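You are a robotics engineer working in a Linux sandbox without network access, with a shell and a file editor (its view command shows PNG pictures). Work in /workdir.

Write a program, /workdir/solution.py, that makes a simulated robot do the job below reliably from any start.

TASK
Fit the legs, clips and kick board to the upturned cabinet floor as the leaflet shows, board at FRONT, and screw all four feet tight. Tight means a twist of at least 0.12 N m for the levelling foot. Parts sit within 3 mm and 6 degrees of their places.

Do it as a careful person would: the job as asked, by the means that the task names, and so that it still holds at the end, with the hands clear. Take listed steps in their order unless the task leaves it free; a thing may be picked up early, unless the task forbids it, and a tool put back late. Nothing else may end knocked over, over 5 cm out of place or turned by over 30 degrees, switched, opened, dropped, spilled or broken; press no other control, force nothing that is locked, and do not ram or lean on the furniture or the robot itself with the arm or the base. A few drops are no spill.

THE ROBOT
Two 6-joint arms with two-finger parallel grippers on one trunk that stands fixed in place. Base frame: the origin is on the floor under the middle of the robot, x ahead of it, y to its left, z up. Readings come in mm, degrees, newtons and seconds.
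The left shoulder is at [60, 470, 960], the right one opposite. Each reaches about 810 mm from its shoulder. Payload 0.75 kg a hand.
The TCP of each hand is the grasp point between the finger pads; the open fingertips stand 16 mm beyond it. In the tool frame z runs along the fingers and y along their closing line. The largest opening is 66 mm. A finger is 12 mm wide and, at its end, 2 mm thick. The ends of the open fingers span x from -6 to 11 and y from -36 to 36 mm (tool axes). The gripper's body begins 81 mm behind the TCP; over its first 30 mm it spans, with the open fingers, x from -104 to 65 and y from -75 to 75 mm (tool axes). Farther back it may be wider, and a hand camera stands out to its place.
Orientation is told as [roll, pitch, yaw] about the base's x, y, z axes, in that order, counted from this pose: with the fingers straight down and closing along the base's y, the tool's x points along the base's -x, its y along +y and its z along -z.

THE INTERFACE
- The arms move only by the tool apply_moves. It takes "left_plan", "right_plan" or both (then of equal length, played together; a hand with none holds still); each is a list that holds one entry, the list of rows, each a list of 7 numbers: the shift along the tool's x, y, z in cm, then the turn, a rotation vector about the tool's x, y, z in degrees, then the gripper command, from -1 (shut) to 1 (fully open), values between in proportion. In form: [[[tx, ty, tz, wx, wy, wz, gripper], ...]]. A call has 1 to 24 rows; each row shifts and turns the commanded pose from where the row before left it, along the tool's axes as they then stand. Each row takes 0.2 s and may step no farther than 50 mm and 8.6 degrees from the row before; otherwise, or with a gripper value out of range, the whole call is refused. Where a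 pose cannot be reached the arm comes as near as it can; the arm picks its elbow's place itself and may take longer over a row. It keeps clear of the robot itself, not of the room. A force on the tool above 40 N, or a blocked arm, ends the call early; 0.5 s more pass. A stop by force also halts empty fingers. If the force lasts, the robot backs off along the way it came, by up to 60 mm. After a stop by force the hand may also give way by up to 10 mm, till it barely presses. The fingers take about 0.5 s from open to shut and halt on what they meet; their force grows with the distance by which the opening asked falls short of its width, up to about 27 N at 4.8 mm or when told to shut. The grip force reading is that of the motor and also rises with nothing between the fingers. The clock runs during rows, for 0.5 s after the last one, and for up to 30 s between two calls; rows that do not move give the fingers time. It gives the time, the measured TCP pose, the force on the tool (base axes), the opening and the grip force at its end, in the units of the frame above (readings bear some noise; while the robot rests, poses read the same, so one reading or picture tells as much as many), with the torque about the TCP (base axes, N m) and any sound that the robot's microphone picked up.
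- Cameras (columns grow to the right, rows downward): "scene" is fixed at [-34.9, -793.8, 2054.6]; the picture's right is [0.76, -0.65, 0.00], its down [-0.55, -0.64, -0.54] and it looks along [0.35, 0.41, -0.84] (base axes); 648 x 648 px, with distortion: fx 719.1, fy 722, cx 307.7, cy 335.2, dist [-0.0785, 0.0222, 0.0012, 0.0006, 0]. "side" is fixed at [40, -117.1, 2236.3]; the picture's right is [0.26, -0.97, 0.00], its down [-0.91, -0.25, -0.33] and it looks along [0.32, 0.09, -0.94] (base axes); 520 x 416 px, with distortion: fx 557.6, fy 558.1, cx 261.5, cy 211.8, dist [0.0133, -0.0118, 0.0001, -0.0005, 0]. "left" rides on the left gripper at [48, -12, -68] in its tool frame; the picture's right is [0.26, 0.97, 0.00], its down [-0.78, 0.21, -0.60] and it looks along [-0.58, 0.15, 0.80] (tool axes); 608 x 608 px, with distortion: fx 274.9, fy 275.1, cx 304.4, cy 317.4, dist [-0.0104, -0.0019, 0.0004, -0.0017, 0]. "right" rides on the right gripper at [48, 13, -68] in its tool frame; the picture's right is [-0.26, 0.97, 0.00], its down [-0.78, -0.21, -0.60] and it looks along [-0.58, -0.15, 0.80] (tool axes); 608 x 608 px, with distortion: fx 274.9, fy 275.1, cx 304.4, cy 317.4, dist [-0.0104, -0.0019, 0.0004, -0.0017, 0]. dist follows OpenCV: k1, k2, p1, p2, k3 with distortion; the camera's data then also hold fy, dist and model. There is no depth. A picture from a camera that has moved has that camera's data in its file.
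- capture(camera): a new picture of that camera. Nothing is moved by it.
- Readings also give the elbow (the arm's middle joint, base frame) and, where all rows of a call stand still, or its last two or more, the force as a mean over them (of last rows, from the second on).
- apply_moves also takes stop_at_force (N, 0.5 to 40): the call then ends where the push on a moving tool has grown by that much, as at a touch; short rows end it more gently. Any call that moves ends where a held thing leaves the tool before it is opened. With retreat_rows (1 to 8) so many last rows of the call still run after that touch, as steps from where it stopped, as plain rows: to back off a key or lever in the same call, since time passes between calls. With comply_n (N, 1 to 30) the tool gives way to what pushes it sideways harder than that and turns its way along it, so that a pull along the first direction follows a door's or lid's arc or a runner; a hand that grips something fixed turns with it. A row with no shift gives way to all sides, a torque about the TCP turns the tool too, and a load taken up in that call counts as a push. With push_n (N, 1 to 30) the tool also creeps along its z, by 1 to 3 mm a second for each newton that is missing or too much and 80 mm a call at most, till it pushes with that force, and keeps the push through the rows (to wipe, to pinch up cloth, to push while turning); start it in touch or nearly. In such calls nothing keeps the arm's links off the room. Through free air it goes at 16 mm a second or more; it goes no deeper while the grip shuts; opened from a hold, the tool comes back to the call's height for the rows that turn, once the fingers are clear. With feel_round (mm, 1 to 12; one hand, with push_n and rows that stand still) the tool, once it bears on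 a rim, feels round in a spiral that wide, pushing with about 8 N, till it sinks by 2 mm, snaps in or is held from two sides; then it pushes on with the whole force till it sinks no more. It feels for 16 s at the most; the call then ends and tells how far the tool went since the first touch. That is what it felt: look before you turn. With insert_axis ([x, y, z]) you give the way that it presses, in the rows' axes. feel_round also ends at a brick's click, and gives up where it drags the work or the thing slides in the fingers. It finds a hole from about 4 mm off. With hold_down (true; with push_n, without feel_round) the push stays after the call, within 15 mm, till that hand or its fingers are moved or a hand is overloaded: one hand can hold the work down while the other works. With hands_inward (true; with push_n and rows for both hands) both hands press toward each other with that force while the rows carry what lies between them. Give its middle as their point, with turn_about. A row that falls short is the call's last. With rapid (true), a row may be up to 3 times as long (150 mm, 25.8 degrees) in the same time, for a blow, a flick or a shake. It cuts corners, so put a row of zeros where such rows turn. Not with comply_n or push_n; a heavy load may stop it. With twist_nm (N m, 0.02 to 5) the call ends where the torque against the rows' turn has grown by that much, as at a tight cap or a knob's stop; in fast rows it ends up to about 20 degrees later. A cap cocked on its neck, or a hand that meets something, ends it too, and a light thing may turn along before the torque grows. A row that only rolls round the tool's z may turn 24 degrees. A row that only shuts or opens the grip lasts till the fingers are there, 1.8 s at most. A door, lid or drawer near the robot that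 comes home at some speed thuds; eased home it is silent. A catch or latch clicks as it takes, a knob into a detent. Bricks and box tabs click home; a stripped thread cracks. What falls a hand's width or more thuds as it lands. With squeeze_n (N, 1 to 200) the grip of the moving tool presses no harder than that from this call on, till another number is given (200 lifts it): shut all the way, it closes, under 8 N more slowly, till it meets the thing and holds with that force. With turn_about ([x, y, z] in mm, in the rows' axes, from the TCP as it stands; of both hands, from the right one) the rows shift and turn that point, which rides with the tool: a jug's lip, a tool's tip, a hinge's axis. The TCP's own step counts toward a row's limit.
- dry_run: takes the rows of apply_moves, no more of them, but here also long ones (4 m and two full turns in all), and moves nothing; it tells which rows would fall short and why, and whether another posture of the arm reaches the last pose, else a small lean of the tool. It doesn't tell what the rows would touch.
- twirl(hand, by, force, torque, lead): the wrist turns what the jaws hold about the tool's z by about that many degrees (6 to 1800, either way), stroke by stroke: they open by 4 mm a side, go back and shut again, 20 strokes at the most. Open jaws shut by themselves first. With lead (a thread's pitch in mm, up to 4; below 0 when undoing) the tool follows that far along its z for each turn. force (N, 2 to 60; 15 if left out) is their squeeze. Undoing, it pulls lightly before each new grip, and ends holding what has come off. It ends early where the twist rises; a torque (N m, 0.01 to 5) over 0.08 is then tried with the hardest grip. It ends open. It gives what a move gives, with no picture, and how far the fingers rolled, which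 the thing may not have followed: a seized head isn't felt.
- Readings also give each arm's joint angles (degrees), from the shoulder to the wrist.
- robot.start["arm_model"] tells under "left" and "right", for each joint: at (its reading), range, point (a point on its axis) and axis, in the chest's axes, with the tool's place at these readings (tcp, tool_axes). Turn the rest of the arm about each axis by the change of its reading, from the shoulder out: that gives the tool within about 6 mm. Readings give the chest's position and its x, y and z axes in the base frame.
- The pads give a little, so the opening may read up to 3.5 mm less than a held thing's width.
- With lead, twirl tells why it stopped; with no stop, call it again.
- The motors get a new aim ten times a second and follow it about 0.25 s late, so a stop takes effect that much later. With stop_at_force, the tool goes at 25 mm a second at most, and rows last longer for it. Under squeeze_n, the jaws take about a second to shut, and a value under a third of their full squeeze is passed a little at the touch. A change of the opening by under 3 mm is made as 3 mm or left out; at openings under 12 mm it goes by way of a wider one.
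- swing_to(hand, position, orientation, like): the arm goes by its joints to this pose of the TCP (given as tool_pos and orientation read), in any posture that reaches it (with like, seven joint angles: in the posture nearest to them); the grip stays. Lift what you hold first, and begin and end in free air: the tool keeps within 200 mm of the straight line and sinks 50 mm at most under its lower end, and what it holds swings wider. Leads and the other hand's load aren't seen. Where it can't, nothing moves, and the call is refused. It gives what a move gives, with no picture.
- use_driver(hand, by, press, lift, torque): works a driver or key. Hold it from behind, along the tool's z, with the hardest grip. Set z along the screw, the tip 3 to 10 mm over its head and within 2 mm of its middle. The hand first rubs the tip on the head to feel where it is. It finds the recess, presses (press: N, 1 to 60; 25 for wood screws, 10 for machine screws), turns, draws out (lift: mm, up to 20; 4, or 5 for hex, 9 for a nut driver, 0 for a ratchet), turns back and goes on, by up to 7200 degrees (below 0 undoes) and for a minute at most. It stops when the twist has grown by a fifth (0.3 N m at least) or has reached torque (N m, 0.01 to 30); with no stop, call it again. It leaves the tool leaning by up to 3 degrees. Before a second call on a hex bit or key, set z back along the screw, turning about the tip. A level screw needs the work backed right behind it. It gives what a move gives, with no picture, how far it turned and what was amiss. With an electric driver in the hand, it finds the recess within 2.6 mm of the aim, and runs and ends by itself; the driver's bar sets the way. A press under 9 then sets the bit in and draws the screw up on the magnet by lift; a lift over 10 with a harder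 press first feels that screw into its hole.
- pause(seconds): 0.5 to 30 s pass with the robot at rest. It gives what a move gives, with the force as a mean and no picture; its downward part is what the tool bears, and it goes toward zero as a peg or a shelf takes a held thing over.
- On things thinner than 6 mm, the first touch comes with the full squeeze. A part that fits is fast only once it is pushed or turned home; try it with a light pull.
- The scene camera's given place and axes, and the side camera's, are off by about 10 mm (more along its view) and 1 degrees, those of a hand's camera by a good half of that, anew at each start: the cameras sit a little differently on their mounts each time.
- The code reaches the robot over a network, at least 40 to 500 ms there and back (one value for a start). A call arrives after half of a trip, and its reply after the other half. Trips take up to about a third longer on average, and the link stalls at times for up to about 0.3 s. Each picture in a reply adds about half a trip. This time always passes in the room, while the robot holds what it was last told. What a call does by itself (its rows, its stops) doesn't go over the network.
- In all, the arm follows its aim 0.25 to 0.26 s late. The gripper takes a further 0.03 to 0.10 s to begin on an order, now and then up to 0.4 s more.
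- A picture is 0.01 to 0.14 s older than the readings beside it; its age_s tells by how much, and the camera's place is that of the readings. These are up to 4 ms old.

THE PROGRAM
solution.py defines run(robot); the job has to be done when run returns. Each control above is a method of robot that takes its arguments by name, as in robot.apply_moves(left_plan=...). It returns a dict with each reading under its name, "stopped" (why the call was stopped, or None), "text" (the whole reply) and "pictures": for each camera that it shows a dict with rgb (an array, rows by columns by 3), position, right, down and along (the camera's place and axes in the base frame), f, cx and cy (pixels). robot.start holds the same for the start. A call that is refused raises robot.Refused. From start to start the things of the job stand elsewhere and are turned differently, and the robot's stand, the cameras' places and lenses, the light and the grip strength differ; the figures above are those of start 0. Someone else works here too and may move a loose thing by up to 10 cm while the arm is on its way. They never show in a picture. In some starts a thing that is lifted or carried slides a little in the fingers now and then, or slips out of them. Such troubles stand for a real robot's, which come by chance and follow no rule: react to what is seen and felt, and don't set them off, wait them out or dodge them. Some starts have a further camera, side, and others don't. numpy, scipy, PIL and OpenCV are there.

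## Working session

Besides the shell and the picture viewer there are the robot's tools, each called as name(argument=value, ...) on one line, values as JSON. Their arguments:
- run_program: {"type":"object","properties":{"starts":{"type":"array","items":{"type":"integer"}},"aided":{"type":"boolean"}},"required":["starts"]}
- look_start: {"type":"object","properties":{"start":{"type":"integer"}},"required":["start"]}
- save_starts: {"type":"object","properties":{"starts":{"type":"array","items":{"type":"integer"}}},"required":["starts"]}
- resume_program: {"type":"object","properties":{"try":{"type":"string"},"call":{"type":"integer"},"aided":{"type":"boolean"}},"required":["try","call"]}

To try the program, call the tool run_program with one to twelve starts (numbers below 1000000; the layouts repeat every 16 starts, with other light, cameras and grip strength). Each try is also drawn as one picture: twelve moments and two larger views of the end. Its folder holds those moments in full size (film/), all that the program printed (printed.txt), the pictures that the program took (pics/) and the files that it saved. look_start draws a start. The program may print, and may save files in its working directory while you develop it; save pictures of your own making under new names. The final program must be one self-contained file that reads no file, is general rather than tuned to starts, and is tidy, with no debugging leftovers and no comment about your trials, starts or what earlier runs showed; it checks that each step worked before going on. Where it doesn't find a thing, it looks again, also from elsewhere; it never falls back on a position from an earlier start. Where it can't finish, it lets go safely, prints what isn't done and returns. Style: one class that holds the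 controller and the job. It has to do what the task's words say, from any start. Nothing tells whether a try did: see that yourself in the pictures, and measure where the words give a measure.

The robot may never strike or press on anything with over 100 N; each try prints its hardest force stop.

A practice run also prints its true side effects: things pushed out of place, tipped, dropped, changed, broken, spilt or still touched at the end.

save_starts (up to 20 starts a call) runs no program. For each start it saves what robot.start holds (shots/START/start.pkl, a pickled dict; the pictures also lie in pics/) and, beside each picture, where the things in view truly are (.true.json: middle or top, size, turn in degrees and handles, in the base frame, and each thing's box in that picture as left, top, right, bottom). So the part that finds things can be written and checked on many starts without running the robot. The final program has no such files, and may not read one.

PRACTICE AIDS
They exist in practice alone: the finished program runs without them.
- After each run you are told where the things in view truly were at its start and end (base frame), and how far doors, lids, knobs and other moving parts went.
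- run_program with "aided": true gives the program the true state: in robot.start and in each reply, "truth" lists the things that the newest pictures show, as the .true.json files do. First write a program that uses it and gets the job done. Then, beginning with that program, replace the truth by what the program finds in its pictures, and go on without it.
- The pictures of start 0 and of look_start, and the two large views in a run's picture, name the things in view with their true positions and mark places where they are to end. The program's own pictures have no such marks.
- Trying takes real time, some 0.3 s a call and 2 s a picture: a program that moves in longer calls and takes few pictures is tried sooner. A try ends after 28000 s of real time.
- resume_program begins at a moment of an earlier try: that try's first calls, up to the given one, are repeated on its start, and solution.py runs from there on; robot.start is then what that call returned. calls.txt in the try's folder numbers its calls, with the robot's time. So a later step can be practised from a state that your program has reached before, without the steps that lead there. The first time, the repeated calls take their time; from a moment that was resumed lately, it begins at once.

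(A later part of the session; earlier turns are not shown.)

```bash
cd /workdir && wc -l src/*.py dev/*.py && cat build.sh
```

```text
   151 src/10_geometry.py
   222 src/20_shapes.py
   188 src/30_pictures.py
    23 src/35_routes.py
   139 src/40_state.py
   112 src/50_motion.py
    78 src/60_seeing.py
   105 src/70_planning.py
   110 src/80_handling.py
    40 dev/base.py
    21 dev/draw.py
    32 dev/e1.py
    50 dev/e2.py
    14 dev/e3.py
    25 dev/err1.py
    53 dev/fing.py
    48 dev/geo1.py
    67 dev/geo2.py
    16 dev/geo3.py
     7 dev/geo4.py
    32 dev/kin.py
    45 dev/off.py
    30 dev/rec.py
    16 dev/t1.py
     6 dev/t10.py
    14 dev/t2.py
    46 dev/t3.py
    10 dev/t4.py
    21 dev/t5.py
    19 dev/t6.py
    27 dev/t7.py
    11 dev/t8.py
    13 dev/t9.py
   111 dev/vis0.py
    32 dev/wrap.py
    18 dev/x1.py
    14 dev/x2.py
    22 dev/x3.py
    13 dev/x4.py
    25 dev/x5.py
    15 dev/x6.py
  2041 total
#!/bin/bash
# build.sh            -> the final program;   build.sh dev/a.py dev/b.py -> with development files appended
cd /workdir; cat src/*.py "$@" > solution.py; python3 -m py_compile solution.py && wc -l solution.py
```

```bash
cd /workdir && cat src/00* src/10_geometry.py src/20_shapes.py 2>/dev/null; ls src
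```

```text
"""Fits legs, clips, kick board and levelling feet to an upturned cabinet floor.

The hand cameras match outlines of the parts to their pictures. One Kalman filter holds the
poses of all parts together with the errors of both arms, so every move is aimed by what was
last seen. Lengths are in mm and angles in degrees; a pose is a 4 x 4 matrix.
"""
from types import SimpleNamespace as Record

import cv2
import numpy as np
from scipy.spatial.transform import Rotation


# ---------------------------------------------------------------- poses

def pose(position=(0, 0, 0), axes=None):
    T = np.eye(4)
    T[:3, 3] = position
    if axes is not None:
        T[:3, :3] = axes
    return T


def inv(T):
    return pose(-T[:3, :3].T @ T[:3, 3], T[:3, :3].T)


def apply(T, points):
    return np.asarray(points, float) @ T[:3, :3].T + T[:3, 3]


def twist(v):
    """The pose for a shift and a rotation vector."""
    return pose(v[:3], Rotation.from_rotvec(v[3:], degrees=True).as_matrix())


def untwist(T):
    return np.r_[T[:3, 3], Rotation.from_matrix(T[:3, :3]).as_rotvec(degrees=True)]


def adjoint(T):
    """Carries a small twist from the frame with pose T over to the frame that T is given in."""
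    R = T[:3, :3]
    return np.block([[R, np.radians(np.cross(T[:3, 3], R.T).T)], [0 * R, R]])


def unit(v):
    return v / (np.linalg.norm(v, axis=-1, keepdims=True) + 1e-12)


def rot_y(angle):
    c, s = np.cos(np.radians(angle)), np.sin(np.radians(angle))
    return np.array([[c, 0, s], [0, 1, 0], [-s, 0, c]])


def rot_z(angle):
    c, s = np.cos(np.radians(angle)), np.sin(np.radians(angle))
    return np.array([[c, -s, 0], [s, c, 0], [0, 0, 1]])


def upright(position, yaw=0.0):
    return pose(position, rot_z(yaw))


def raised(T, height):
    return pose((0, 0, height)) @ T


def yaw_of(T):
    return np.degrees(np.arctan2(T[1, 0] - T[0, 1], T[0, 0] + T[1, 1]))


def lean_of(T):
    return np.degrees(np.arccos(np.clip(T[2, 2], -1, 1)))


def wrapped(angle, period=360.0):
    return (angle + period / 2) % period - period / 2


def between(A, B, share):
    step = untwist(inv(A) @ B)
    return A @ twist(step * share)


FINGERS_DOWN = np.diag([-1.0, 1.0, -1.0])


def hand_pose(position, heading, tilt):
    """Fingers that point down, tilted forward toward the heading, and close on a level line."""
    return pose(position, rot_z(heading) @ rot_y(-tilt) @ FINGERS_DOWN)


# ---------------------------------------------------------------- arm kinematics
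# Joints: base, shoulder, elbow, forearm roll, wrist pitch, wrist roll.

UPPER_ARM, ELBOW_OFFSET, FOREARM, HAND = 305.85, 11.227, 300.0, 199.7
REACH = 597.0
JOINT_LOW = np.array([-120, -60, 0, -150, 8, -168])
JOINT_HIGH = np.array([120, 69.5, 165, 150, 120, 168])

# The joints are soft: degrees by which they sag and stick (in part for each metre of lever on
# which the hand's weight acts), N m that a degree of lead gives, and how fast the rest is learnt.
SAG = np.array([0, -2.7, -0.5, 0, -2.0, 0])
FRICTION = np.array([0.12, 0.7, 0.15, 0.15, 0.15, 0.15])
FRICTION_BY_LOAD = np.array([0, 1.2, 0, 0, 0, 0])
STIFFNESS = np.array([2.7, 2.7, 2.7, 1.0, 1.0, 1.0])
LEARNING = np.array([0.2, 0.4, 0.1, 0.05, 0.1, 0.05])


def links(shoulder, q):
    """The tool's pose, and a point and the axis of each joint."""
    upper = rot_z(q[0]) @ rot_y(q[1])
    fore = upper @ rot_y(q[2])
    rolled = fore @ rot_z(q[3])
    tool = rolled @ rot_y(q[4]) @ rot_z(q[5])
    elbow = shoulder + UPPER_ARM * (upper @ rot_y(ELBOW_OFFSET))[:, 2]
    wrist = elbow + FOREARM * fore[:, 2]
    points = np.array([shoulder, shoulder, elbow, wrist, wrist, wrist])
    axes = np.array([(0, 0, 1), upper[:, 1], upper[:, 1], fore[:, 2], rolled[:, 1], tool[:, 2]])
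    return pose(wrist + HAND * tool[:, 2], tool), points, axes


def forward(shoulder, q):
    return links(shoulder, q)[0]


def stretch(shoulder, T):
    return np.linalg.norm(T[:3, 3] - HAND * T[:3, 2] - shoulder)


def inverse(shoulder, T, limit=605.0):
    """Joint angles for a tool pose; beyond the limit the wrist is drawn toward the shoulder."""
    wrist = T[:3, 3] - HAND * T[:3, 2] - shoulder
    span = min(np.linalg.norm(wrist), limit)
    bend = np.arccos((span ** 2 - UPPER_ARM ** 2 - FOREARM ** 2) / (2 * UPPER_ARM * FOREARM))
    lean = (np.arctan2(np.hypot(wrist[0], wrist[1]), wrist[2])
            - np.arctan2(FOREARM * np.sin(bend), UPPER_ARM + FOREARM * np.cos(bend)))
    q = np.degrees([np.arctan2(wrist[1], wrist[0]), lean, bend]) + (0, -ELBOW_OFFSET, ELBOW_OFFSET)
    M = (rot_z(q[0]) @ rot_y(q[1] + q[2])).T @ T[:3, :3]
    return np.r_[q, np.degrees([np.arctan2(M[1, 2], M[0, 2]), np.arccos(np.clip(M[2, 2], -1, 1)),
                                np.arctan2(M[2, 1], -M[2, 0])])]


def levers(shoulder, q, behind=0.0):
    """Torque on each joint (N m) of 1 N that pulls down at a point behind the TCP."""
    T, points, axes = links(shoulder, q)
    at = T[:3, 3] - behind * T[:3, 2]
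    return (np.cross(at - points, (0, 0, -1)) * axes).sum(1) / 1000


# ---------------------------------------------------------------- shapes of the parts

# Each material has a colour for its sides and one for its top, which catches more light.
COLOURS = dict(black=((35, 35, 37), (45, 45, 47)), rim=((35, 35, 37), (85, 85, 87)),
               panel=((90, 70, 42), (175, 140, 95)), table=((130, 155, 130), (130, 155, 130)),
               oak=((100, 62, 28), (175, 125, 85)), grey=((60, 62, 62), (125, 125, 130)),
               red=((90, 30, 25), (185, 70, 65)), steel=((70, 68, 62), (210, 210, 215)),
               blue=((50, 90, 170), (50, 90, 170)), other=((140, 140, 130), (140, 140, 130)))
MATERIALS = list(COLOURS)
FACES = np.log(np.reshape(list(COLOURS.values()), (-1, 3)))


def contrast(a, b):
    """Weights of red, green and blue that answer to a step from face a to face b."""
    step = FACES[b] - FACES[a]
    light, hue = step.mean(), step - step.mean()
    weights = np.zeros(3)
    if abs(light) > 0.55:
        weights += np.sign(light) / 5
    if np.linalg.norm(hue) > 0.12 and a // 2 != b // 2:
        weights += unit(hue) * (1.0 if weights.any() else 1.5)
    return weights


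CONTRAST = np.array([[contrast(a, b) for b in range(len(FACES))] for a in range(len(FACES))])


def box(material, x0, x1, y0, y1, z0, z1):
    return Record(form='box', material=MATERIALS.index(material), lit=z1,
                  low=np.array([x0, y0, z0], float), high=np.array([x1, y1, z1], float))


def cylinder(material, x, y, radius, z0, z1, bore=0.0, shaded=False):
    return Record(form='cylinder', material=MATERIALS.index(material), lit=z1 + shaded,
                  centre=np.array([x, y], float), radius=radius, z0=z0, z1=z1, bore=bore)


def decal(material, corners, z):
    return Record(form='decal', material=MATERIALS.index(material),
                  corners=np.array(corners, float), z=z, lit=z)


# The panel's x points away from FRONT and its y to the left; z counts from the table.
TABLE_Z = 750.0
PANEL_TOP, SOCKET_FLOOR, SOCKET_TOP, CLIP_SEAT = 18.0, 22.0, 38.0, 42.0
SOCKETS = {('front', 'left'): (-58.0, 105.0), ('front', 'right'): (-58.0, -105.0),
           ('rear', 'left'): (88.0, 105.0), ('rear', 'right'): (88.0, -105.0)}
LEG_HEIGHT, FOOT_HEIGHT, BOARD_HEIGHT, REST_HEIGHT = 86.0, 36.0, 92.0, 8.0
EYE, PIN = 36.0, 10.0

SHAPES = {
    'table': [box('table', -2000, 2000, -2000, 2000, -40, 0)],
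    'panel': [box('panel', -130, 130, -145, 145, 0, PANEL_TOP),
              decal('blue', [(-100, 0), (-78.3, -19.7), (-78.3, 19.7)], PANEL_TOP + 0.1)]
    + [solid for x, y in SOCKETS.values() for solid in (
        cylinder('black', x, y, 30.8, PANEL_TOP, 21.6),
        box('rim', x - 18, x + 18, y - 18, y + 18, 21.6, SOCKET_TOP))],
    'leg': [box('black', -11.8, 11.8, -11.8, 11.8, 0, 16), cylinder('black', 0, 0, 21.9, 16, 20),
            cylinder('black', 0, 0, 15.85, 20, 59.7), cylinder('black', 0, 0, 12.75, 59.7, 85.6)],
    'clip': [cylinder('red', 0, 0, 20.2, 0, 14, 16.8), cylinder('red', -EYE, 0, 7.6, 0, 14, 3.8),
             box('red', -29.5, -18, -6, 6, 0, 14)],
    'foot': [cylinder('grey', 0, 0, 18.7, 0, 28), cylinder('grey', 0, 0, 25.85, 28, 34.5, shaded=True),
             cylinder('grey', 0, 0, 24.1, 34.5, FOOT_HEIGHT)],
    'board': [box('oak', -15.5, 0, -145, 145, 0, BOARD_HEIGHT)]
    + [solid for y in (-105, 105) for solid in (
        box('steel', 0, 1.5, y - 11.3, y + 11.3, 45.6, 64.2),
        box('steel', 0, 13.7, y - 8, y + 8, 38.7, 46.4),
        cylinder('steel', PIN, y, 2.7, 28.3, 38.7))],
    'rest': [box('panel', -39.5, 24.5, -75, 75, 0, REST_HEIGHT)]
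    + [box('panel', x, x + 8.3, y - 13, y + 13, REST_HEIGHT, 25.4)
       for x in (-25.2, 1.9) for y in (-58, 58)],
    'leaflet': [box('other', 0, 100, -190, 190, 0, 300)],
}
LEAFLET = pose((145, 0, 0), rot_y(12))


def hit(solid, origin, rays):
    """How far along each ray it meets the solid."""
    with np.errstate(divide='ignore', invalid='ignore'):
        if solid.form == 'decal':
            t = (solid.z - origin[2]) / rays[:, 2]
            p = origin[:2] + t[:, None] * rays[:, :2]
            inside = t > 0
            for a, b in zip(solid.corners, np.roll(solid.corners, -1, 0)):
                inside &= (b[0] - a[0]) * (p[:, 1] - a[1]) > (b[1] - a[1]) * (p[:, 0] - a[0])
            return np.where(inside, t, np.inf)
        if solid.form == 'box':
            a, b = (solid.low - origin) / rays, (solid.high - origin) / rays
            enter, leave = np.minimum(a, b).max(1), np.maximum(a, b).min(1)
        else:
            offset = origin[:2] - solid.centre
            square, middle = (rays[:, :2] ** 2).sum(1), -rays[:, :2] @ offset

            def crossings(radius):
                half = np.sqrt(middle ** 2 - square * (offset @ offset - radius ** 2))
                return (middle - half) / square, (middle + half) / square

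            a, b = (solid.z0 - origin[2]) / rays[:, 2], (solid.z1 - origin[2]) / rays[:, 2]
            near, far = crossings(solid.radius)
            enter, leave = np.maximum(near, np.minimum(a, b)), np.minimum(far, np.maximum(a, b))
            if solid.bore:
                near, far = crossings(solid.bore)
                enter = np.where((near < enter) & (enter < far), far, enter)
        return np.where((enter < leave) & (enter > 0), enter, np.inf)


def edges(solid, eye):
    """Points along the solid's edges and outline as seen from the eye, with their directions."""
    lines, points, directions = [], [], []
    if solid.form == 'box':
        for k in range(3):
            for first in (solid.low, solid.high):
                for second in (solid.low, solid.high):
                    a = solid.low.copy()
                    a[(k + 1) % 3], a[(k + 2) % 3] = first[(k + 1) % 3], second[(k + 2) % 3]
                    lines.append((a, a + np.eye(3)[k] * (solid.high - solid.low)))
    elif solid.form == 'decal':
        corners = np.c_[solid.corners, np.full(len(solid.corners), solid.z)]
        lines = list(zip(corners, np.roll(corners, -1, 0)))
    else:
        for radius in filter(None, (solid.radius, solid.bore)):
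            a = np.linspace(0, 2 * np.pi, int(10 + 2 * radius), endpoint=False)
            for z in (solid.z0, solid.z1):
                points.append(np.c_[solid.centre + radius * np.c_[np.cos(a), np.sin(a)], z + 0 * a])
                directions.append(np.c_[-np.sin(a), np.cos(a), 0 * a])
        to_eye = eye[:2] - solid.centre
        half = np.arccos(min(1.0, solid.radius / (np.linalg.norm(to_eye) + 1e-9)))
        for a in np.arctan2(to_eye[1], to_eye[0]) + np.array([half, -half]):
            x, y = solid.centre + solid.radius * np.array([np.cos(a), np.sin(a)])
            lines.append((np.array([x, y, solid.z0]), np.array([x, y, solid.z1])))
    for a, b in lines:
        length = np.linalg.norm(b - a)
        n = int(np.clip(length / 2, 1, 24 + length / 12))
        points.append(a + (b - a) * ((np.arange(n) + 0.5) / n)[:, None])
        directions.append(np.tile((b - a) / length, (n, 1)))
    return np.vstack(points), np.vstack(directions)


def distance(solid, points):
    """Signed distance of points from a box or a cylinder."""
    if solid.form == 'box':
        out = np.maximum(solid.low - points, points - solid.high)
    else:
        out = np.c_[np.linalg.norm(points[:, :2] - solid.centre, axis=1) - solid.radius,
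                    np.maximum(solid.z0 - points[:, 2], points[:, 2] - solid.z1)]
    return np.linalg.norm(np.maximum(out, 0), axis=1) + np.minimum(out.max(1), 0)


HULLS = {kind: np.vstack([edges(s, np.array([999.0, 0, 0]))[0][::5] for s in shape])
         for kind, shape in SHAPES.items()}
BOUNDS = {kind: box('other', *np.c_[hull.min(0), hull.max(0)].ravel()) for kind, hull in HULLS.items()}


def gaps(kind, T, points, far=40.0):
    """How far points are from a thing at pose T; farther ones count as that far."""
    local, out = apply(inv(T), points), np.full(len(points), far)
    near = ((local > BOUNDS[kind].low - far) & (local < BOUNDS[kind].high + far)).all(1)
    if near.any():
        out[near] = np.min([distance(s, local[near]) for s in SHAPES[kind] if s.form != 'decal'], 0)
    return np.minimum(out, far)


# A finger seen from its tip: the corners there, and how its far inner edge and its near outer
# edge run back toward the palm (for the finger at +y, less half the opening).
TIP_FAR, TIP_NEAR = np.array([-0.5, 0, 16]), np.array([9.2, 2.1, 16])
EDGE_FAR, EDGE_NEAR = np.array([-0.359, 0.098, -1]), np.array([0.203, 0.426, -1])
FULL_OPENING = 66.0


def finger_edges(opening):
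    """Points on the outline of both fingers, their directions and the way into the finger."""
    runs = ((TIP_FAR, EDGE_FAR, 45, 30, (3, 1, -2)), (TIP_NEAR, EDGE_NEAR, 28, 30, (-3, 0, -1)),
            (TIP_FAR, np.array([1.0, 0, 0]), 8.2, 8, (0, 0.3, -3)))
    rows = [np.array([start + (0, opening / 2, 0) + t * way, unit(way), inward]) * (1, side, 1)
            for side in (1, -1) for start, way, length, n, inward in runs
            for t in np.linspace(1.5, length, n)]
    return np.transpose(rows, (1, 0, 2))


def block(xs, ys, zs):
    return np.array(np.meshgrid(xs, ys, zs), float).reshape(3, -1).T


# The rest of the hand: the fingers' rail, a housing on one side, the camera on the other, the wrist.
BODY = np.vstack([block((-31, 0, 33), np.linspace(-76, 76, 11), (-73, -98)),
                  block((-104, -80, -56), (-25, 0, 25), (-95, -135)),
                  block((42, 56, 70), (-26, -9, 9, 26), (-62, -78, -95)),
                  block((-36, 0, 36), (-36, -12, 12, 36), (-115, -140, -165, -190, -215, -240))])


def hand_points(opening):
    """Points on the hand's surface, but for the very tips of the fingers, in the tool's frame."""
    z = np.array([10, 3, -6, -16, -26, -36, -46, -56, -68])
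    far, near, thick = (np.interp(-z, (-16, 46, 56, 68), values) for values in (
        (-1, -27, -26, -23), (10, 31, 29, 23), (3, 31, 31, 31)))
    return np.vstack([BODY] + [np.c_[x, side * (opening / 2 + y), z] for side in (1, -1)
                               for x in (far, (far + near) / 2, near) for y in (0 * z, thick / 2, thick)])


def grips(holds, turns, tilts):
    """Tool poses on a part, by their turn; a hold is a point of the part, one of the pads, a cost."""
    return Record(poses=np.array([[hand_pose(point, turn, tilt) @ pose(-np.array(pad))
                                   for point, pad, _ in holds for tilt in tilts] for turn in turns]),
                  extra=np.repeat([cost for _, _, cost in holds], len(tilts)))


# Of each part: its width in the grip, the opening with which the fingers go round it, the tilt
# of the hand that suits it, how high above its grip the hand looks at it, the turn after which
# it looks the same, the turns in which it may be set aside, and its grips.
ALL_ROUND = range(0, 360, 10)
PARTS = {
    'leg': Record(width=32, opening=50, tilt=35, hover=65, period=90, yaws=(0, 30, 60), grips=grips(
        [((0, 0, 48), (3, 0, 0), 0), ((0, 0, 76), (4, 0, 6), 4)], ALL_ROUND, range(20, 61, 5))),
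    'clip': Record(width=40, opening=58, tilt=15, hover=40, period=360, yaws=(-60, -30, 0, 30, 60), grips=grips(
        [((0, 0, 10), (4.5, 0, 10), 0)], np.add.outer((0, 180), range(-50, 51, 10)).ravel(), range(0, 46, 5))),
    'foot': Record(width=52, opening=66, tilt=20, hover=40, period=10, yaws=(0,), grips=grips(
        [((0, 0, 31), (3.5, 0, 5), 0), ((0, 0, 32), (4.5, 0, 11), 1.5)], ALL_ROUND, range(0, 61, 5))),
    'board': Record(width=15.5, opening=44, tilt=10, hover=50, period=360, yaws=range(-105, 16, 15), grips=grips(
        [((-7.7, 0, 78), (3, 0, 0), 0)], (90, 270), range(-10, 41, 5))),
}


10_geometry.py
20_shapes.py
30_pictures.py
35_routes.py
40_state.py
50_motion.py
60_seeing.py
70_planning.py
80_handling.py
```

```bash
cd /workdir && cat src/30_pictures.py src/35_routes.py src/40_state.py
```

```text
# ---------------------------------------------------------------- pictures

def read_picture(picture):
    u, _, vt = np.linalg.svd(np.array([picture['right'], picture['down'], picture['along']]).T)
    rgb = np.asarray(picture['rgb'], np.float32)
    return Record(image=cv2.GaussianBlur(rgb, (0, 0), 0.7), slopes={},
                  focal=np.array([picture['f'], picture.get('fy', picture['f'])]),
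                  centre=np.array([picture['cx'], picture['cy']]),
                  dist=np.array(picture.get('dist', np.zeros(5)), float),
                  told=pose(picture['position'], u @ vt), hidden=np.zeros(rgb.shape[:2], np.uint8))


def project(view, points):
    """Pixels of points that are given in the camera's frame."""
    depth = np.maximum(points[..., 2], 1e-3)
    x, y = np.clip(points[..., 0] / depth, -3, 3), np.clip(points[..., 1] / depth, -3, 3)
    k1, k2, p1, p2, k3 = view.dist
    r = np.minimum(x * x + y * y, 3)
    gain = 1 + r * (k1 + r * (k2 + r * k3))
    return np.stack([x * gain + 2 * p1 * x * y + p2 * (r + 2 * x * x),
                     y * gain + 2 * p2 * x * y + p1 * (r + 2 * y * y)], -1) * view.focal + view.centre


def rays_of(view, pixels):
    rays = np.concatenate([(pixels - view.centre) / view.focal, np.ones_like(pixels[..., :1])], -1)
    for _ in range(3):
        rays[..., :2] += (pixels - project(view, rays)) / view.focal
    return rays


def sample(image, pixels):
    flat = pixels.reshape(-1, 2).astype(np.float32)
    grid = np.resize(flat, (len(flat) // 1024 + 1, 1024, 2))
    out = cv2.remap(image, grid, None, cv2.INTER_LINEAR, borderMode=cv2.BORDER_REPLICATE)
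    return out.reshape(-1, *image.shape[2:])[:len(flat)].reshape(pixels.shape[:-1] + image.shape[2:])


def in_sight(view, pixels, margin=3):
    rows, columns = view.hidden.shape
    u, v = np.round(pixels[..., 0]).astype(int), np.round(pixels[..., 1]).astype(int)
    return ((u >= margin) & (u < columns - margin) & (v >= margin) & (v < rows - margin)
            & (view.hidden[np.clip(v, 0, rows - 1), np.clip(u, 0, columns - 1)] == 0))


def hide_fingers(view, mount, opening):
    for side in (1, -1):
        far, near, far_back, near_back = project(view, apply(inv(mount), (np.array(
            [TIP_FAR, TIP_NEAR, TIP_FAR + 30 * EDGE_FAR, TIP_NEAR + 30 * EDGE_NEAR + (1.5, 1, 0)])
            + (0, opening / 2, 0)) * (1, side, 1)))
        wedge = [far, near, near + 2000 * unit(near_back - near), far + 2000 * unit(far_back - far)]
        cv2.fillPoly(view.hidden, [np.round(wedge).astype(np.int32)], 1)
    view.hidden = cv2.dilate(view.hidden, np.ones((9, 9), np.uint8))


def cast(scene, rays):
    """Depth, face and index of what each ray meets; a scene lists (kind, pose in the camera)."""
    depth = np.full(len(rays), np.inf)
    face, index = np.full(len(rays), 2 * MATERIALS.index('other')), np.full(len(rays), -1)
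    for i, (kind, T) in enumerate(scene):
        origin, turned = inv(T)[:3, 3], rays @ T[:3, :3]
        for solid in SHAPES[kind]:
            t = hit(solid, origin, turned)
            nearer = t < depth
            on_top = origin[2] + t[nearer] * turned[nearer, 2] > solid.lit - 1e-4
            depth[nearer], face[nearer], index[nearer] = t[nearer], 2 * solid.material + on_top, i
    return depth, face, index


def normals_of(view, T, points, directions):
    pixels = project(view, apply(T, points))
    along = unit(project(view, apply(T, points + 0.1 * directions)) - pixels)
    return pixels, np.c_[-along[:, 1], along[:, 0]]


def contour(view, scene, i):
    """The visible edges of the scene's i-th thing at which the colour changes."""
    kind, T = scene[i]
    parts = [edges(solid, inv(T)[:3, 3]) for solid in SHAPES[kind]]
    points, directions = (np.vstack(column) for column in zip(*parts))
    own = np.concatenate([np.full(len(p), s.material) for (p, _), s in zip(parts, SHAPES[kind])])
    pixels, normals = normals_of(view, T, points, directions)
    depth = apply(T, points)[:, 2]
    keep = (depth > 15) & in_sight(view, pixels)
    points, pixels, normals, depth, own = (a[keep] for a in (points, pixels, normals, depth, own))
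    beside = np.vstack([pixels + step * normals for step in (-0.05, 0.05, -2, 2)])
    reach, face, index = (a.reshape(4, -1) for a in cast(scene, rays_of(view, beside)))
    mine = (index[:2] == i) & (face[:2] // 2 == own) & (np.abs(reach[:2] - depth) < 3)
    weights = CONTRAST[face[0], face[1]]
    keep = (mine.any(0) & (reach[:2].min(0) > depth - 3) & ~CONTRAST[face[:2], face[2:]].any((0, 2))
            & weights.any(1))
    return Record(points=points[keep], normals=normals[keep], weights=weights[keep])


def seek(view, pixels, normals, weights, reach):
    """Offset of the best fitting edge along each normal, and its strength (0 where none is)."""
    steps = np.arange(-reach - 2, reach + 2.01, 0.5)
    line = pixels[:, None] + steps[:, None] * normals[:, None]
    along = (normals[:, ::-1] * (1, -1))[:, None]
    colour = sum(sample(view.image, line + k * along) for k in (-1.2, 0, 1.2)) / 3
    level = np.log(colour + 10)
    expected = np.maximum(np.einsum('nsk,nk->ns', level[:, 6:] - level[:, :-6], weights), 0)
    sharpness = np.linalg.norm(colour[:, 4:-2] - colour[:, 2:-4], axis=2)
    score = np.sqrt(expected) * sharpness * in_sight(view, line[:, 3:-3], 1)
    steps = steps[3:-3]
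    n = np.arange(len(pixels))
    k = 1 + np.argmax((score * np.exp(-0.5 * (steps / reach) ** 2))[:, 1:-1], 1)
    before, peak, after = (score[n, k + j] for j in (-1, 0, 1))
    shift = np.clip(0.5 * (before - after) / np.minimum(before - 2 * peak + after, -1e-6), -1, 1)
    return steps[k] + 0.5 * shift, np.where(peak > 0.9 * np.maximum(before, after), expected[n, k], 0)


def edge_support(view, points, normals, weights, blur):
    """For each of many placings of a contour's points: how well the picture's edges match it."""
    if blur not in view.slopes:
        smooth = np.log(cv2.GaussianBlur(view.image, (0, 0), blur) + 10)
        view.slopes[blur] = [cv2.Sobel(smooth, cv2.CV_32F, *d) * (blur / 8) for d in ((1, 0), (0, 1))]
    pixels = project(view, points)
    gx, gy = ((sample(g, pixels) * weights).sum(-1) for g in view.slopes[blur])
    across = gx * normals[:, 0] + gy * normals[:, 1]
    match = across * np.abs(across) / (gx * gx + gy * gy + 0.035 ** 2)
    return (match * in_sight(view, pixels)).mean(-1)


def thinned(outline, count):
    pick = np.linspace(0, len(outline.points) - 1, min(count, len(outline.points))).astype(int)
    return outline.points[pick], outline.normals[pick], outline.weights[pick]


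def align(view, T, outline, spread, blurs=(4, 4, 3, 3, 2, 2, 1.5, 1.5)):
    """Random search for the twist after pose T, of about that covariance, that fits the picture."""
    points, normals, weights = thinned(outline, 160)
    rng = np.random.default_rng(0)
    mean = best = np.zeros(6)
    for blur in blurs:
        tries = np.vstack([best, rng.multivariate_normal(mean, spread, 400, check_valid='ignore')])
        turns = Rotation.from_rotvec(tries[:, 3:], degrees=True).as_matrix()
        moved = apply(T, points @ turns.transpose(0, 2, 1) + tries[:, None, :3])
        support = edge_support(view, moved, normals, weights, blur)
        elite = tries[np.argsort(-support)[:20]]
        best, mean, spread = elite[0], elite.mean(0), 0.2 * spread + 0.8 * np.cov(elite.T)
    return best, support.max()


def edge_rows(view, T, outline, reach):
    """Misses (pixels) of a contour at pose T, their weights, and their change with each point."""
    points = apply(T, outline.points)
    pixels = project(view, points)
    offset, strength = seek(view, pixels, outline.normals, outline.weights, reach)
    slope = np.stack([((project(view, points + 0.01 * e) - pixels) * outline.normals).sum(1) / 0.01
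                      for e in np.eye(3)], 1)
    weight = np.minimum(strength / 0.15, 1) / (1 + (offset / (0.3 * reach)) ** 2)
    return Record(miss=-offset, weight=weight, points=points, slope=slope,
                  share=np.mean((strength > 0.05) & (np.abs(offset) < 1.2)))


def twist_rows(rows, frame):
    """Change of the misses with a twist of a frame (its pose in the camera) that carries them."""
    slope = rows.slope @ frame[:3, :3]
    return np.c_[slope, np.radians(np.cross(apply(inv(frame), rows.points), slope))]


def calibrate_mount(views, shut, told_mount):
    """The hand camera's true pose on the tool, and how well it fits the fingers in the views.

    The first view differs from the one with shut fingers only where fingers are or were.
    """
    points, directions, inward = finger_edges(views[0].opening)
    pixels, normals = normals_of(views[0], inv(told_mount), points, directions)
    into = project(views[0], apply(inv(told_mount), points + 0.1 * inward)) - pixels
    normals *= -np.sign((into * normals).sum(1))[:, None]
    outline = Record(points=points, normals=normals, weights=np.full(points.shape, 1 / 3))
    ratio = np.log(views[0].image + 10) - np.log(shut.image + 10)
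    changed = np.minimum(np.linalg.norm(ratio - np.median(ratio[:150], (0, 1)), axis=2), 0.4)
    shifts = np.mgrid[-15:15.1:0.8, -15:15.1:0.8, -28:28.1:1.6].reshape(3, -1).T
    pixels = project(views[0], apply(inv(told_mount), points[::3]) - shifts[:, None])
    score = sum(-np.sign(k) * sample(changed, pixels + k * normals[::3]).mean(1) for k in (-6, -2, 2, 6))
    error = np.r_[shifts[np.argmax(score)], 0, 0, 0]
    prior = 1 / np.array([5, 5, 10, 0.3, 0.3, 0.3]) ** 2
    for reach in (5, 4, 3, 3, 2, 2):
        found = [edge_rows(view, inv(told_mount @ twist(error)), outline, reach) for view in views]
        J = -np.vstack([twist_rows(rows, np.eye(4)) for rows in found])
        weight = np.concatenate([rows.weight for rows in found]) / len(views)
        miss = np.concatenate([rows.miss for rows in found])
        error -= np.linalg.solve(J.T @ (J * weight[:, None]) + np.diag(prior),
                                 J.T @ (weight * miss) + prior * error)
    return told_mount @ twist(error), np.mean([rows.share for rows in found])


# ---------------------------------------------------------------- routes

DETOUR = 5.0


def crowding(room):
    return ((9 / room.clip(0.5)) ** 2 - (9 / 40) ** 2).sum(0)


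def cheapest_route(costs):
    """From the cost of each hold at each place (start, goal, others): the least cost of up to
    three carries, the hold of the first one, and the places at which the thing is set down."""
    to_go, routes, options = costs[1], [[]] * costs.shape[1], []
    for _ in range(3):
        hold = np.argmin(costs[0] + to_go)
        options.append((costs[0, hold] + to_go[hold], hold, routes[hold]))
        onward = np.argmin(costs + to_go, 1)
        total = costs + (costs + to_go).min(1)[:, None] + DETOUR
        total[:2] = np.inf
        to_go, routes = total.min(0), [[k] + routes[onward[k]] for k in np.argmin(total, 0)]
    return min(options, key=lambda option: option[0])


# ---------------------------------------------------------------- the controller and the job

class Stuck(Exception):
    """A step that cannot be done."""


# Spread of an arm's errors: shift of its base, offsets of its joints, their flex under gravity,
# a fixed twist of the tool, and a twist that changes from place to place.
LOCAL_SPREAD = np.array([1.0, 1.0, 1.0, 0.25, 0.25, 0.25])
ARM_SPREAD = np.r_[3, 3, 3, 1, 1.2, 1.5, 2, 2, 2, 0.7, 0.7, 1.5, 2, 2, 2, 1, 1, 1, LOCAL_SPREAD]
ON_TABLE = np.array([10, 10, 0.02, 0.02, 0.02, 10])

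# How far one picture is trusted: the weight of an edge point, the least error that it leaves in
# a thing's pose, the fewest points that count and the least share of them that must fit.
EDGE_WEIGHT = 1.0
SHAPE_SPREAD = np.array([0.15, 0.15, 0.25, 0.15, 0.15, 0.15])
FEW_POINTS, POOR_FIT = 20, 0.3


class Fitter:
    def __init__(self, robot):
        self.robot, self.reading = robot, robot.start
        self.covariance = np.zeros((0, 0))
        self.things = []
        self.arms = [self.new_arm(side) for side in ('left', 'right')]

    # ------------------------------------------------------------ what is known

    def new_slots(self, spread):
        start = len(self.covariance)
        self.covariance = np.pad(self.covariance, (0, len(spread)))
        self.covariance[start:, start:] = np.diag(np.square(spread))
        return slice(start, start + len(spread))

    def new_arm(self, side):
        start = self.robot.start
        shoulder = np.add(start['chest position'], start['arm_model'][side]['point'][1])
        mount = inv(self.read_pose(side)) @ read_picture(start['pictures'][side]).told
        return Record(kind='arm', side=side, shoulder=shoulder, slots=self.new_slots(ARM_SPREAD),
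                      errors=np.zeros(len(ARM_SPREAD)), q=inverse(shoulder, self.read_pose(side)),
                      told_mount=mount, mount=mount, command=None, opening=FULL_OPENING, held=None,
                      trim=np.zeros((2, 6)), outward=np.sign(shoulder[1]))

    def new_thing(self, kind, T):
        thing = Record(kind=kind, slots=self.new_slots(ON_TABLE), parent=None, local=T, fitted=False,
                       seen=False, missed=False)
        self.things.append(thing)
        return thing

    def all_of(self, kind):
        return [thing for thing in self.things if thing.kind == kind]

    @property
    def panel(self):
        return self.all_of('panel')[0]

    def read_pose(self, side):
        axes = Rotation.from_euler('xyz', self.reading[side + '_orientation'], degrees=True)
        return pose(self.reading[side + '_tool_pos'], axes.as_matrix() @ FINGERS_DOWN)

    def true_tool(self, arm, q, errors=None):
        e = arm.errors if errors is None else errors
        q = q + e[3:9]
        q[[1, 2, 4]] += e[9:12] * levers(arm.shoulder, q, 120)[[1, 2, 4]] / (0.5, 0.3, 0.08)
        return forward(arm.shoulder + e[:3], q) @ twist(e[12:18] + e[18:])

    def joints_for(self, arm, T):
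        """The joint readings at which the tool truly has this pose."""
        q = inverse(arm.shoulder, T, REACH + 5)
        for _ in range(3):
            q = inverse(arm.shoulder, T @ inv(self.true_tool(arm, q)) @ forward(arm.shoulder, q), REACH + 5)
        return q

    def pose_of(self, body):
        if body.kind == 'arm':
            return self.true_tool(body, body.q)
        return body.local if body.parent is None else self.pose_of(body.parent) @ body.local

    def errors_of(self, body):
        """The twist of a body in its own frame for each unit of the filter's state."""
        E = np.zeros((6, len(self.covariance)))
        if body.kind == 'arm':
            back = inv(self.pose_of(body))
            E[:, body.slots] = np.transpose([
                untwist(back @ self.true_tool(body, body.q, body.errors + step)) / 0.01
                for step in 0.01 * np.eye(len(body.errors))])
        else:
            E[:, body.slots] = np.eye(6)
            if body.parent is not None:
                E += adjoint(inv(body.local)) @ self.errors_of(body.parent)
        return E

    def errors_between(self, thing, other):
        """The same for a thing as it is seen from another body, or from the room."""
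        if other is None:
            return self.errors_of(thing)
        return (self.errors_of(thing)
                - adjoint(inv(self.pose_of(thing)) @ self.pose_of(other)) @ self.errors_of(other))

    def nudge(self, change):
        for arm in self.arms:
            arm.errors = arm.errors + change[arm.slots]
        for thing in self.things:
            thing.local = thing.local @ twist(change[thing.slots])

    def loosen(self, thing, spread, axes=None):
        """The thing may have moved by about this much, along its own axes or the given ones."""
        turn = np.eye(6) if axes is None else adjoint(inv(self.pose_of(thing)) @ axes)
        self.covariance[thing.slots, thing.slots] += turn @ np.diag(np.square(spread)) @ turn.T

    def reparent(self, thing, parent):
        change = np.eye(len(self.covariance))
        change[thing.slots] = self.errors_between(thing, parent)
        T = self.pose_of(thing)
        thing.parent, thing.local = parent, T if parent is None else inv(self.pose_of(parent)) @ T
        self.covariance = change @ self.covariance @ change.T

    def constrain(self, thing, misses, spread):
        """Takes in that these functions of the thing's pose on its parent are about zero."""
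        now = np.array(misses(thing.local))
        H = np.zeros((len(now), len(self.covariance)))
        H[:, thing.slots] = np.transpose([(misses(thing.local @ twist(step)) - now) / 0.01
                                          for step in 0.01 * np.eye(6)])
        P = self.covariance
        gain = P @ H.T @ np.linalg.inv(H @ P @ H.T + np.diag(np.square(spread)))
        self.covariance = P - gain @ H @ P
        self.nudge(-gain @ now)

    def moved_to(self, arm, read):
        """Takes in a new reading; the farther the arm went, the less of its local error stays."""
        step = untwist(inv(forward(arm.shoulder, arm.q)) @ read)
        kept = np.exp(-np.linalg.norm(step[:3]) / 150 - np.linalg.norm(step[3:]) / 30 - 0.01)
        local = slice(arm.slots.stop - 6, arm.slots.stop)
        arm.q = inverse(arm.shoulder, read)
        arm.errors[-6:] *= kept
        self.covariance[local] *= kept
        self.covariance[:, local] *= kept
        self.covariance[local, local] += (1 - kept ** 2) * np.diag(LOCAL_SPREAD ** 2)
```

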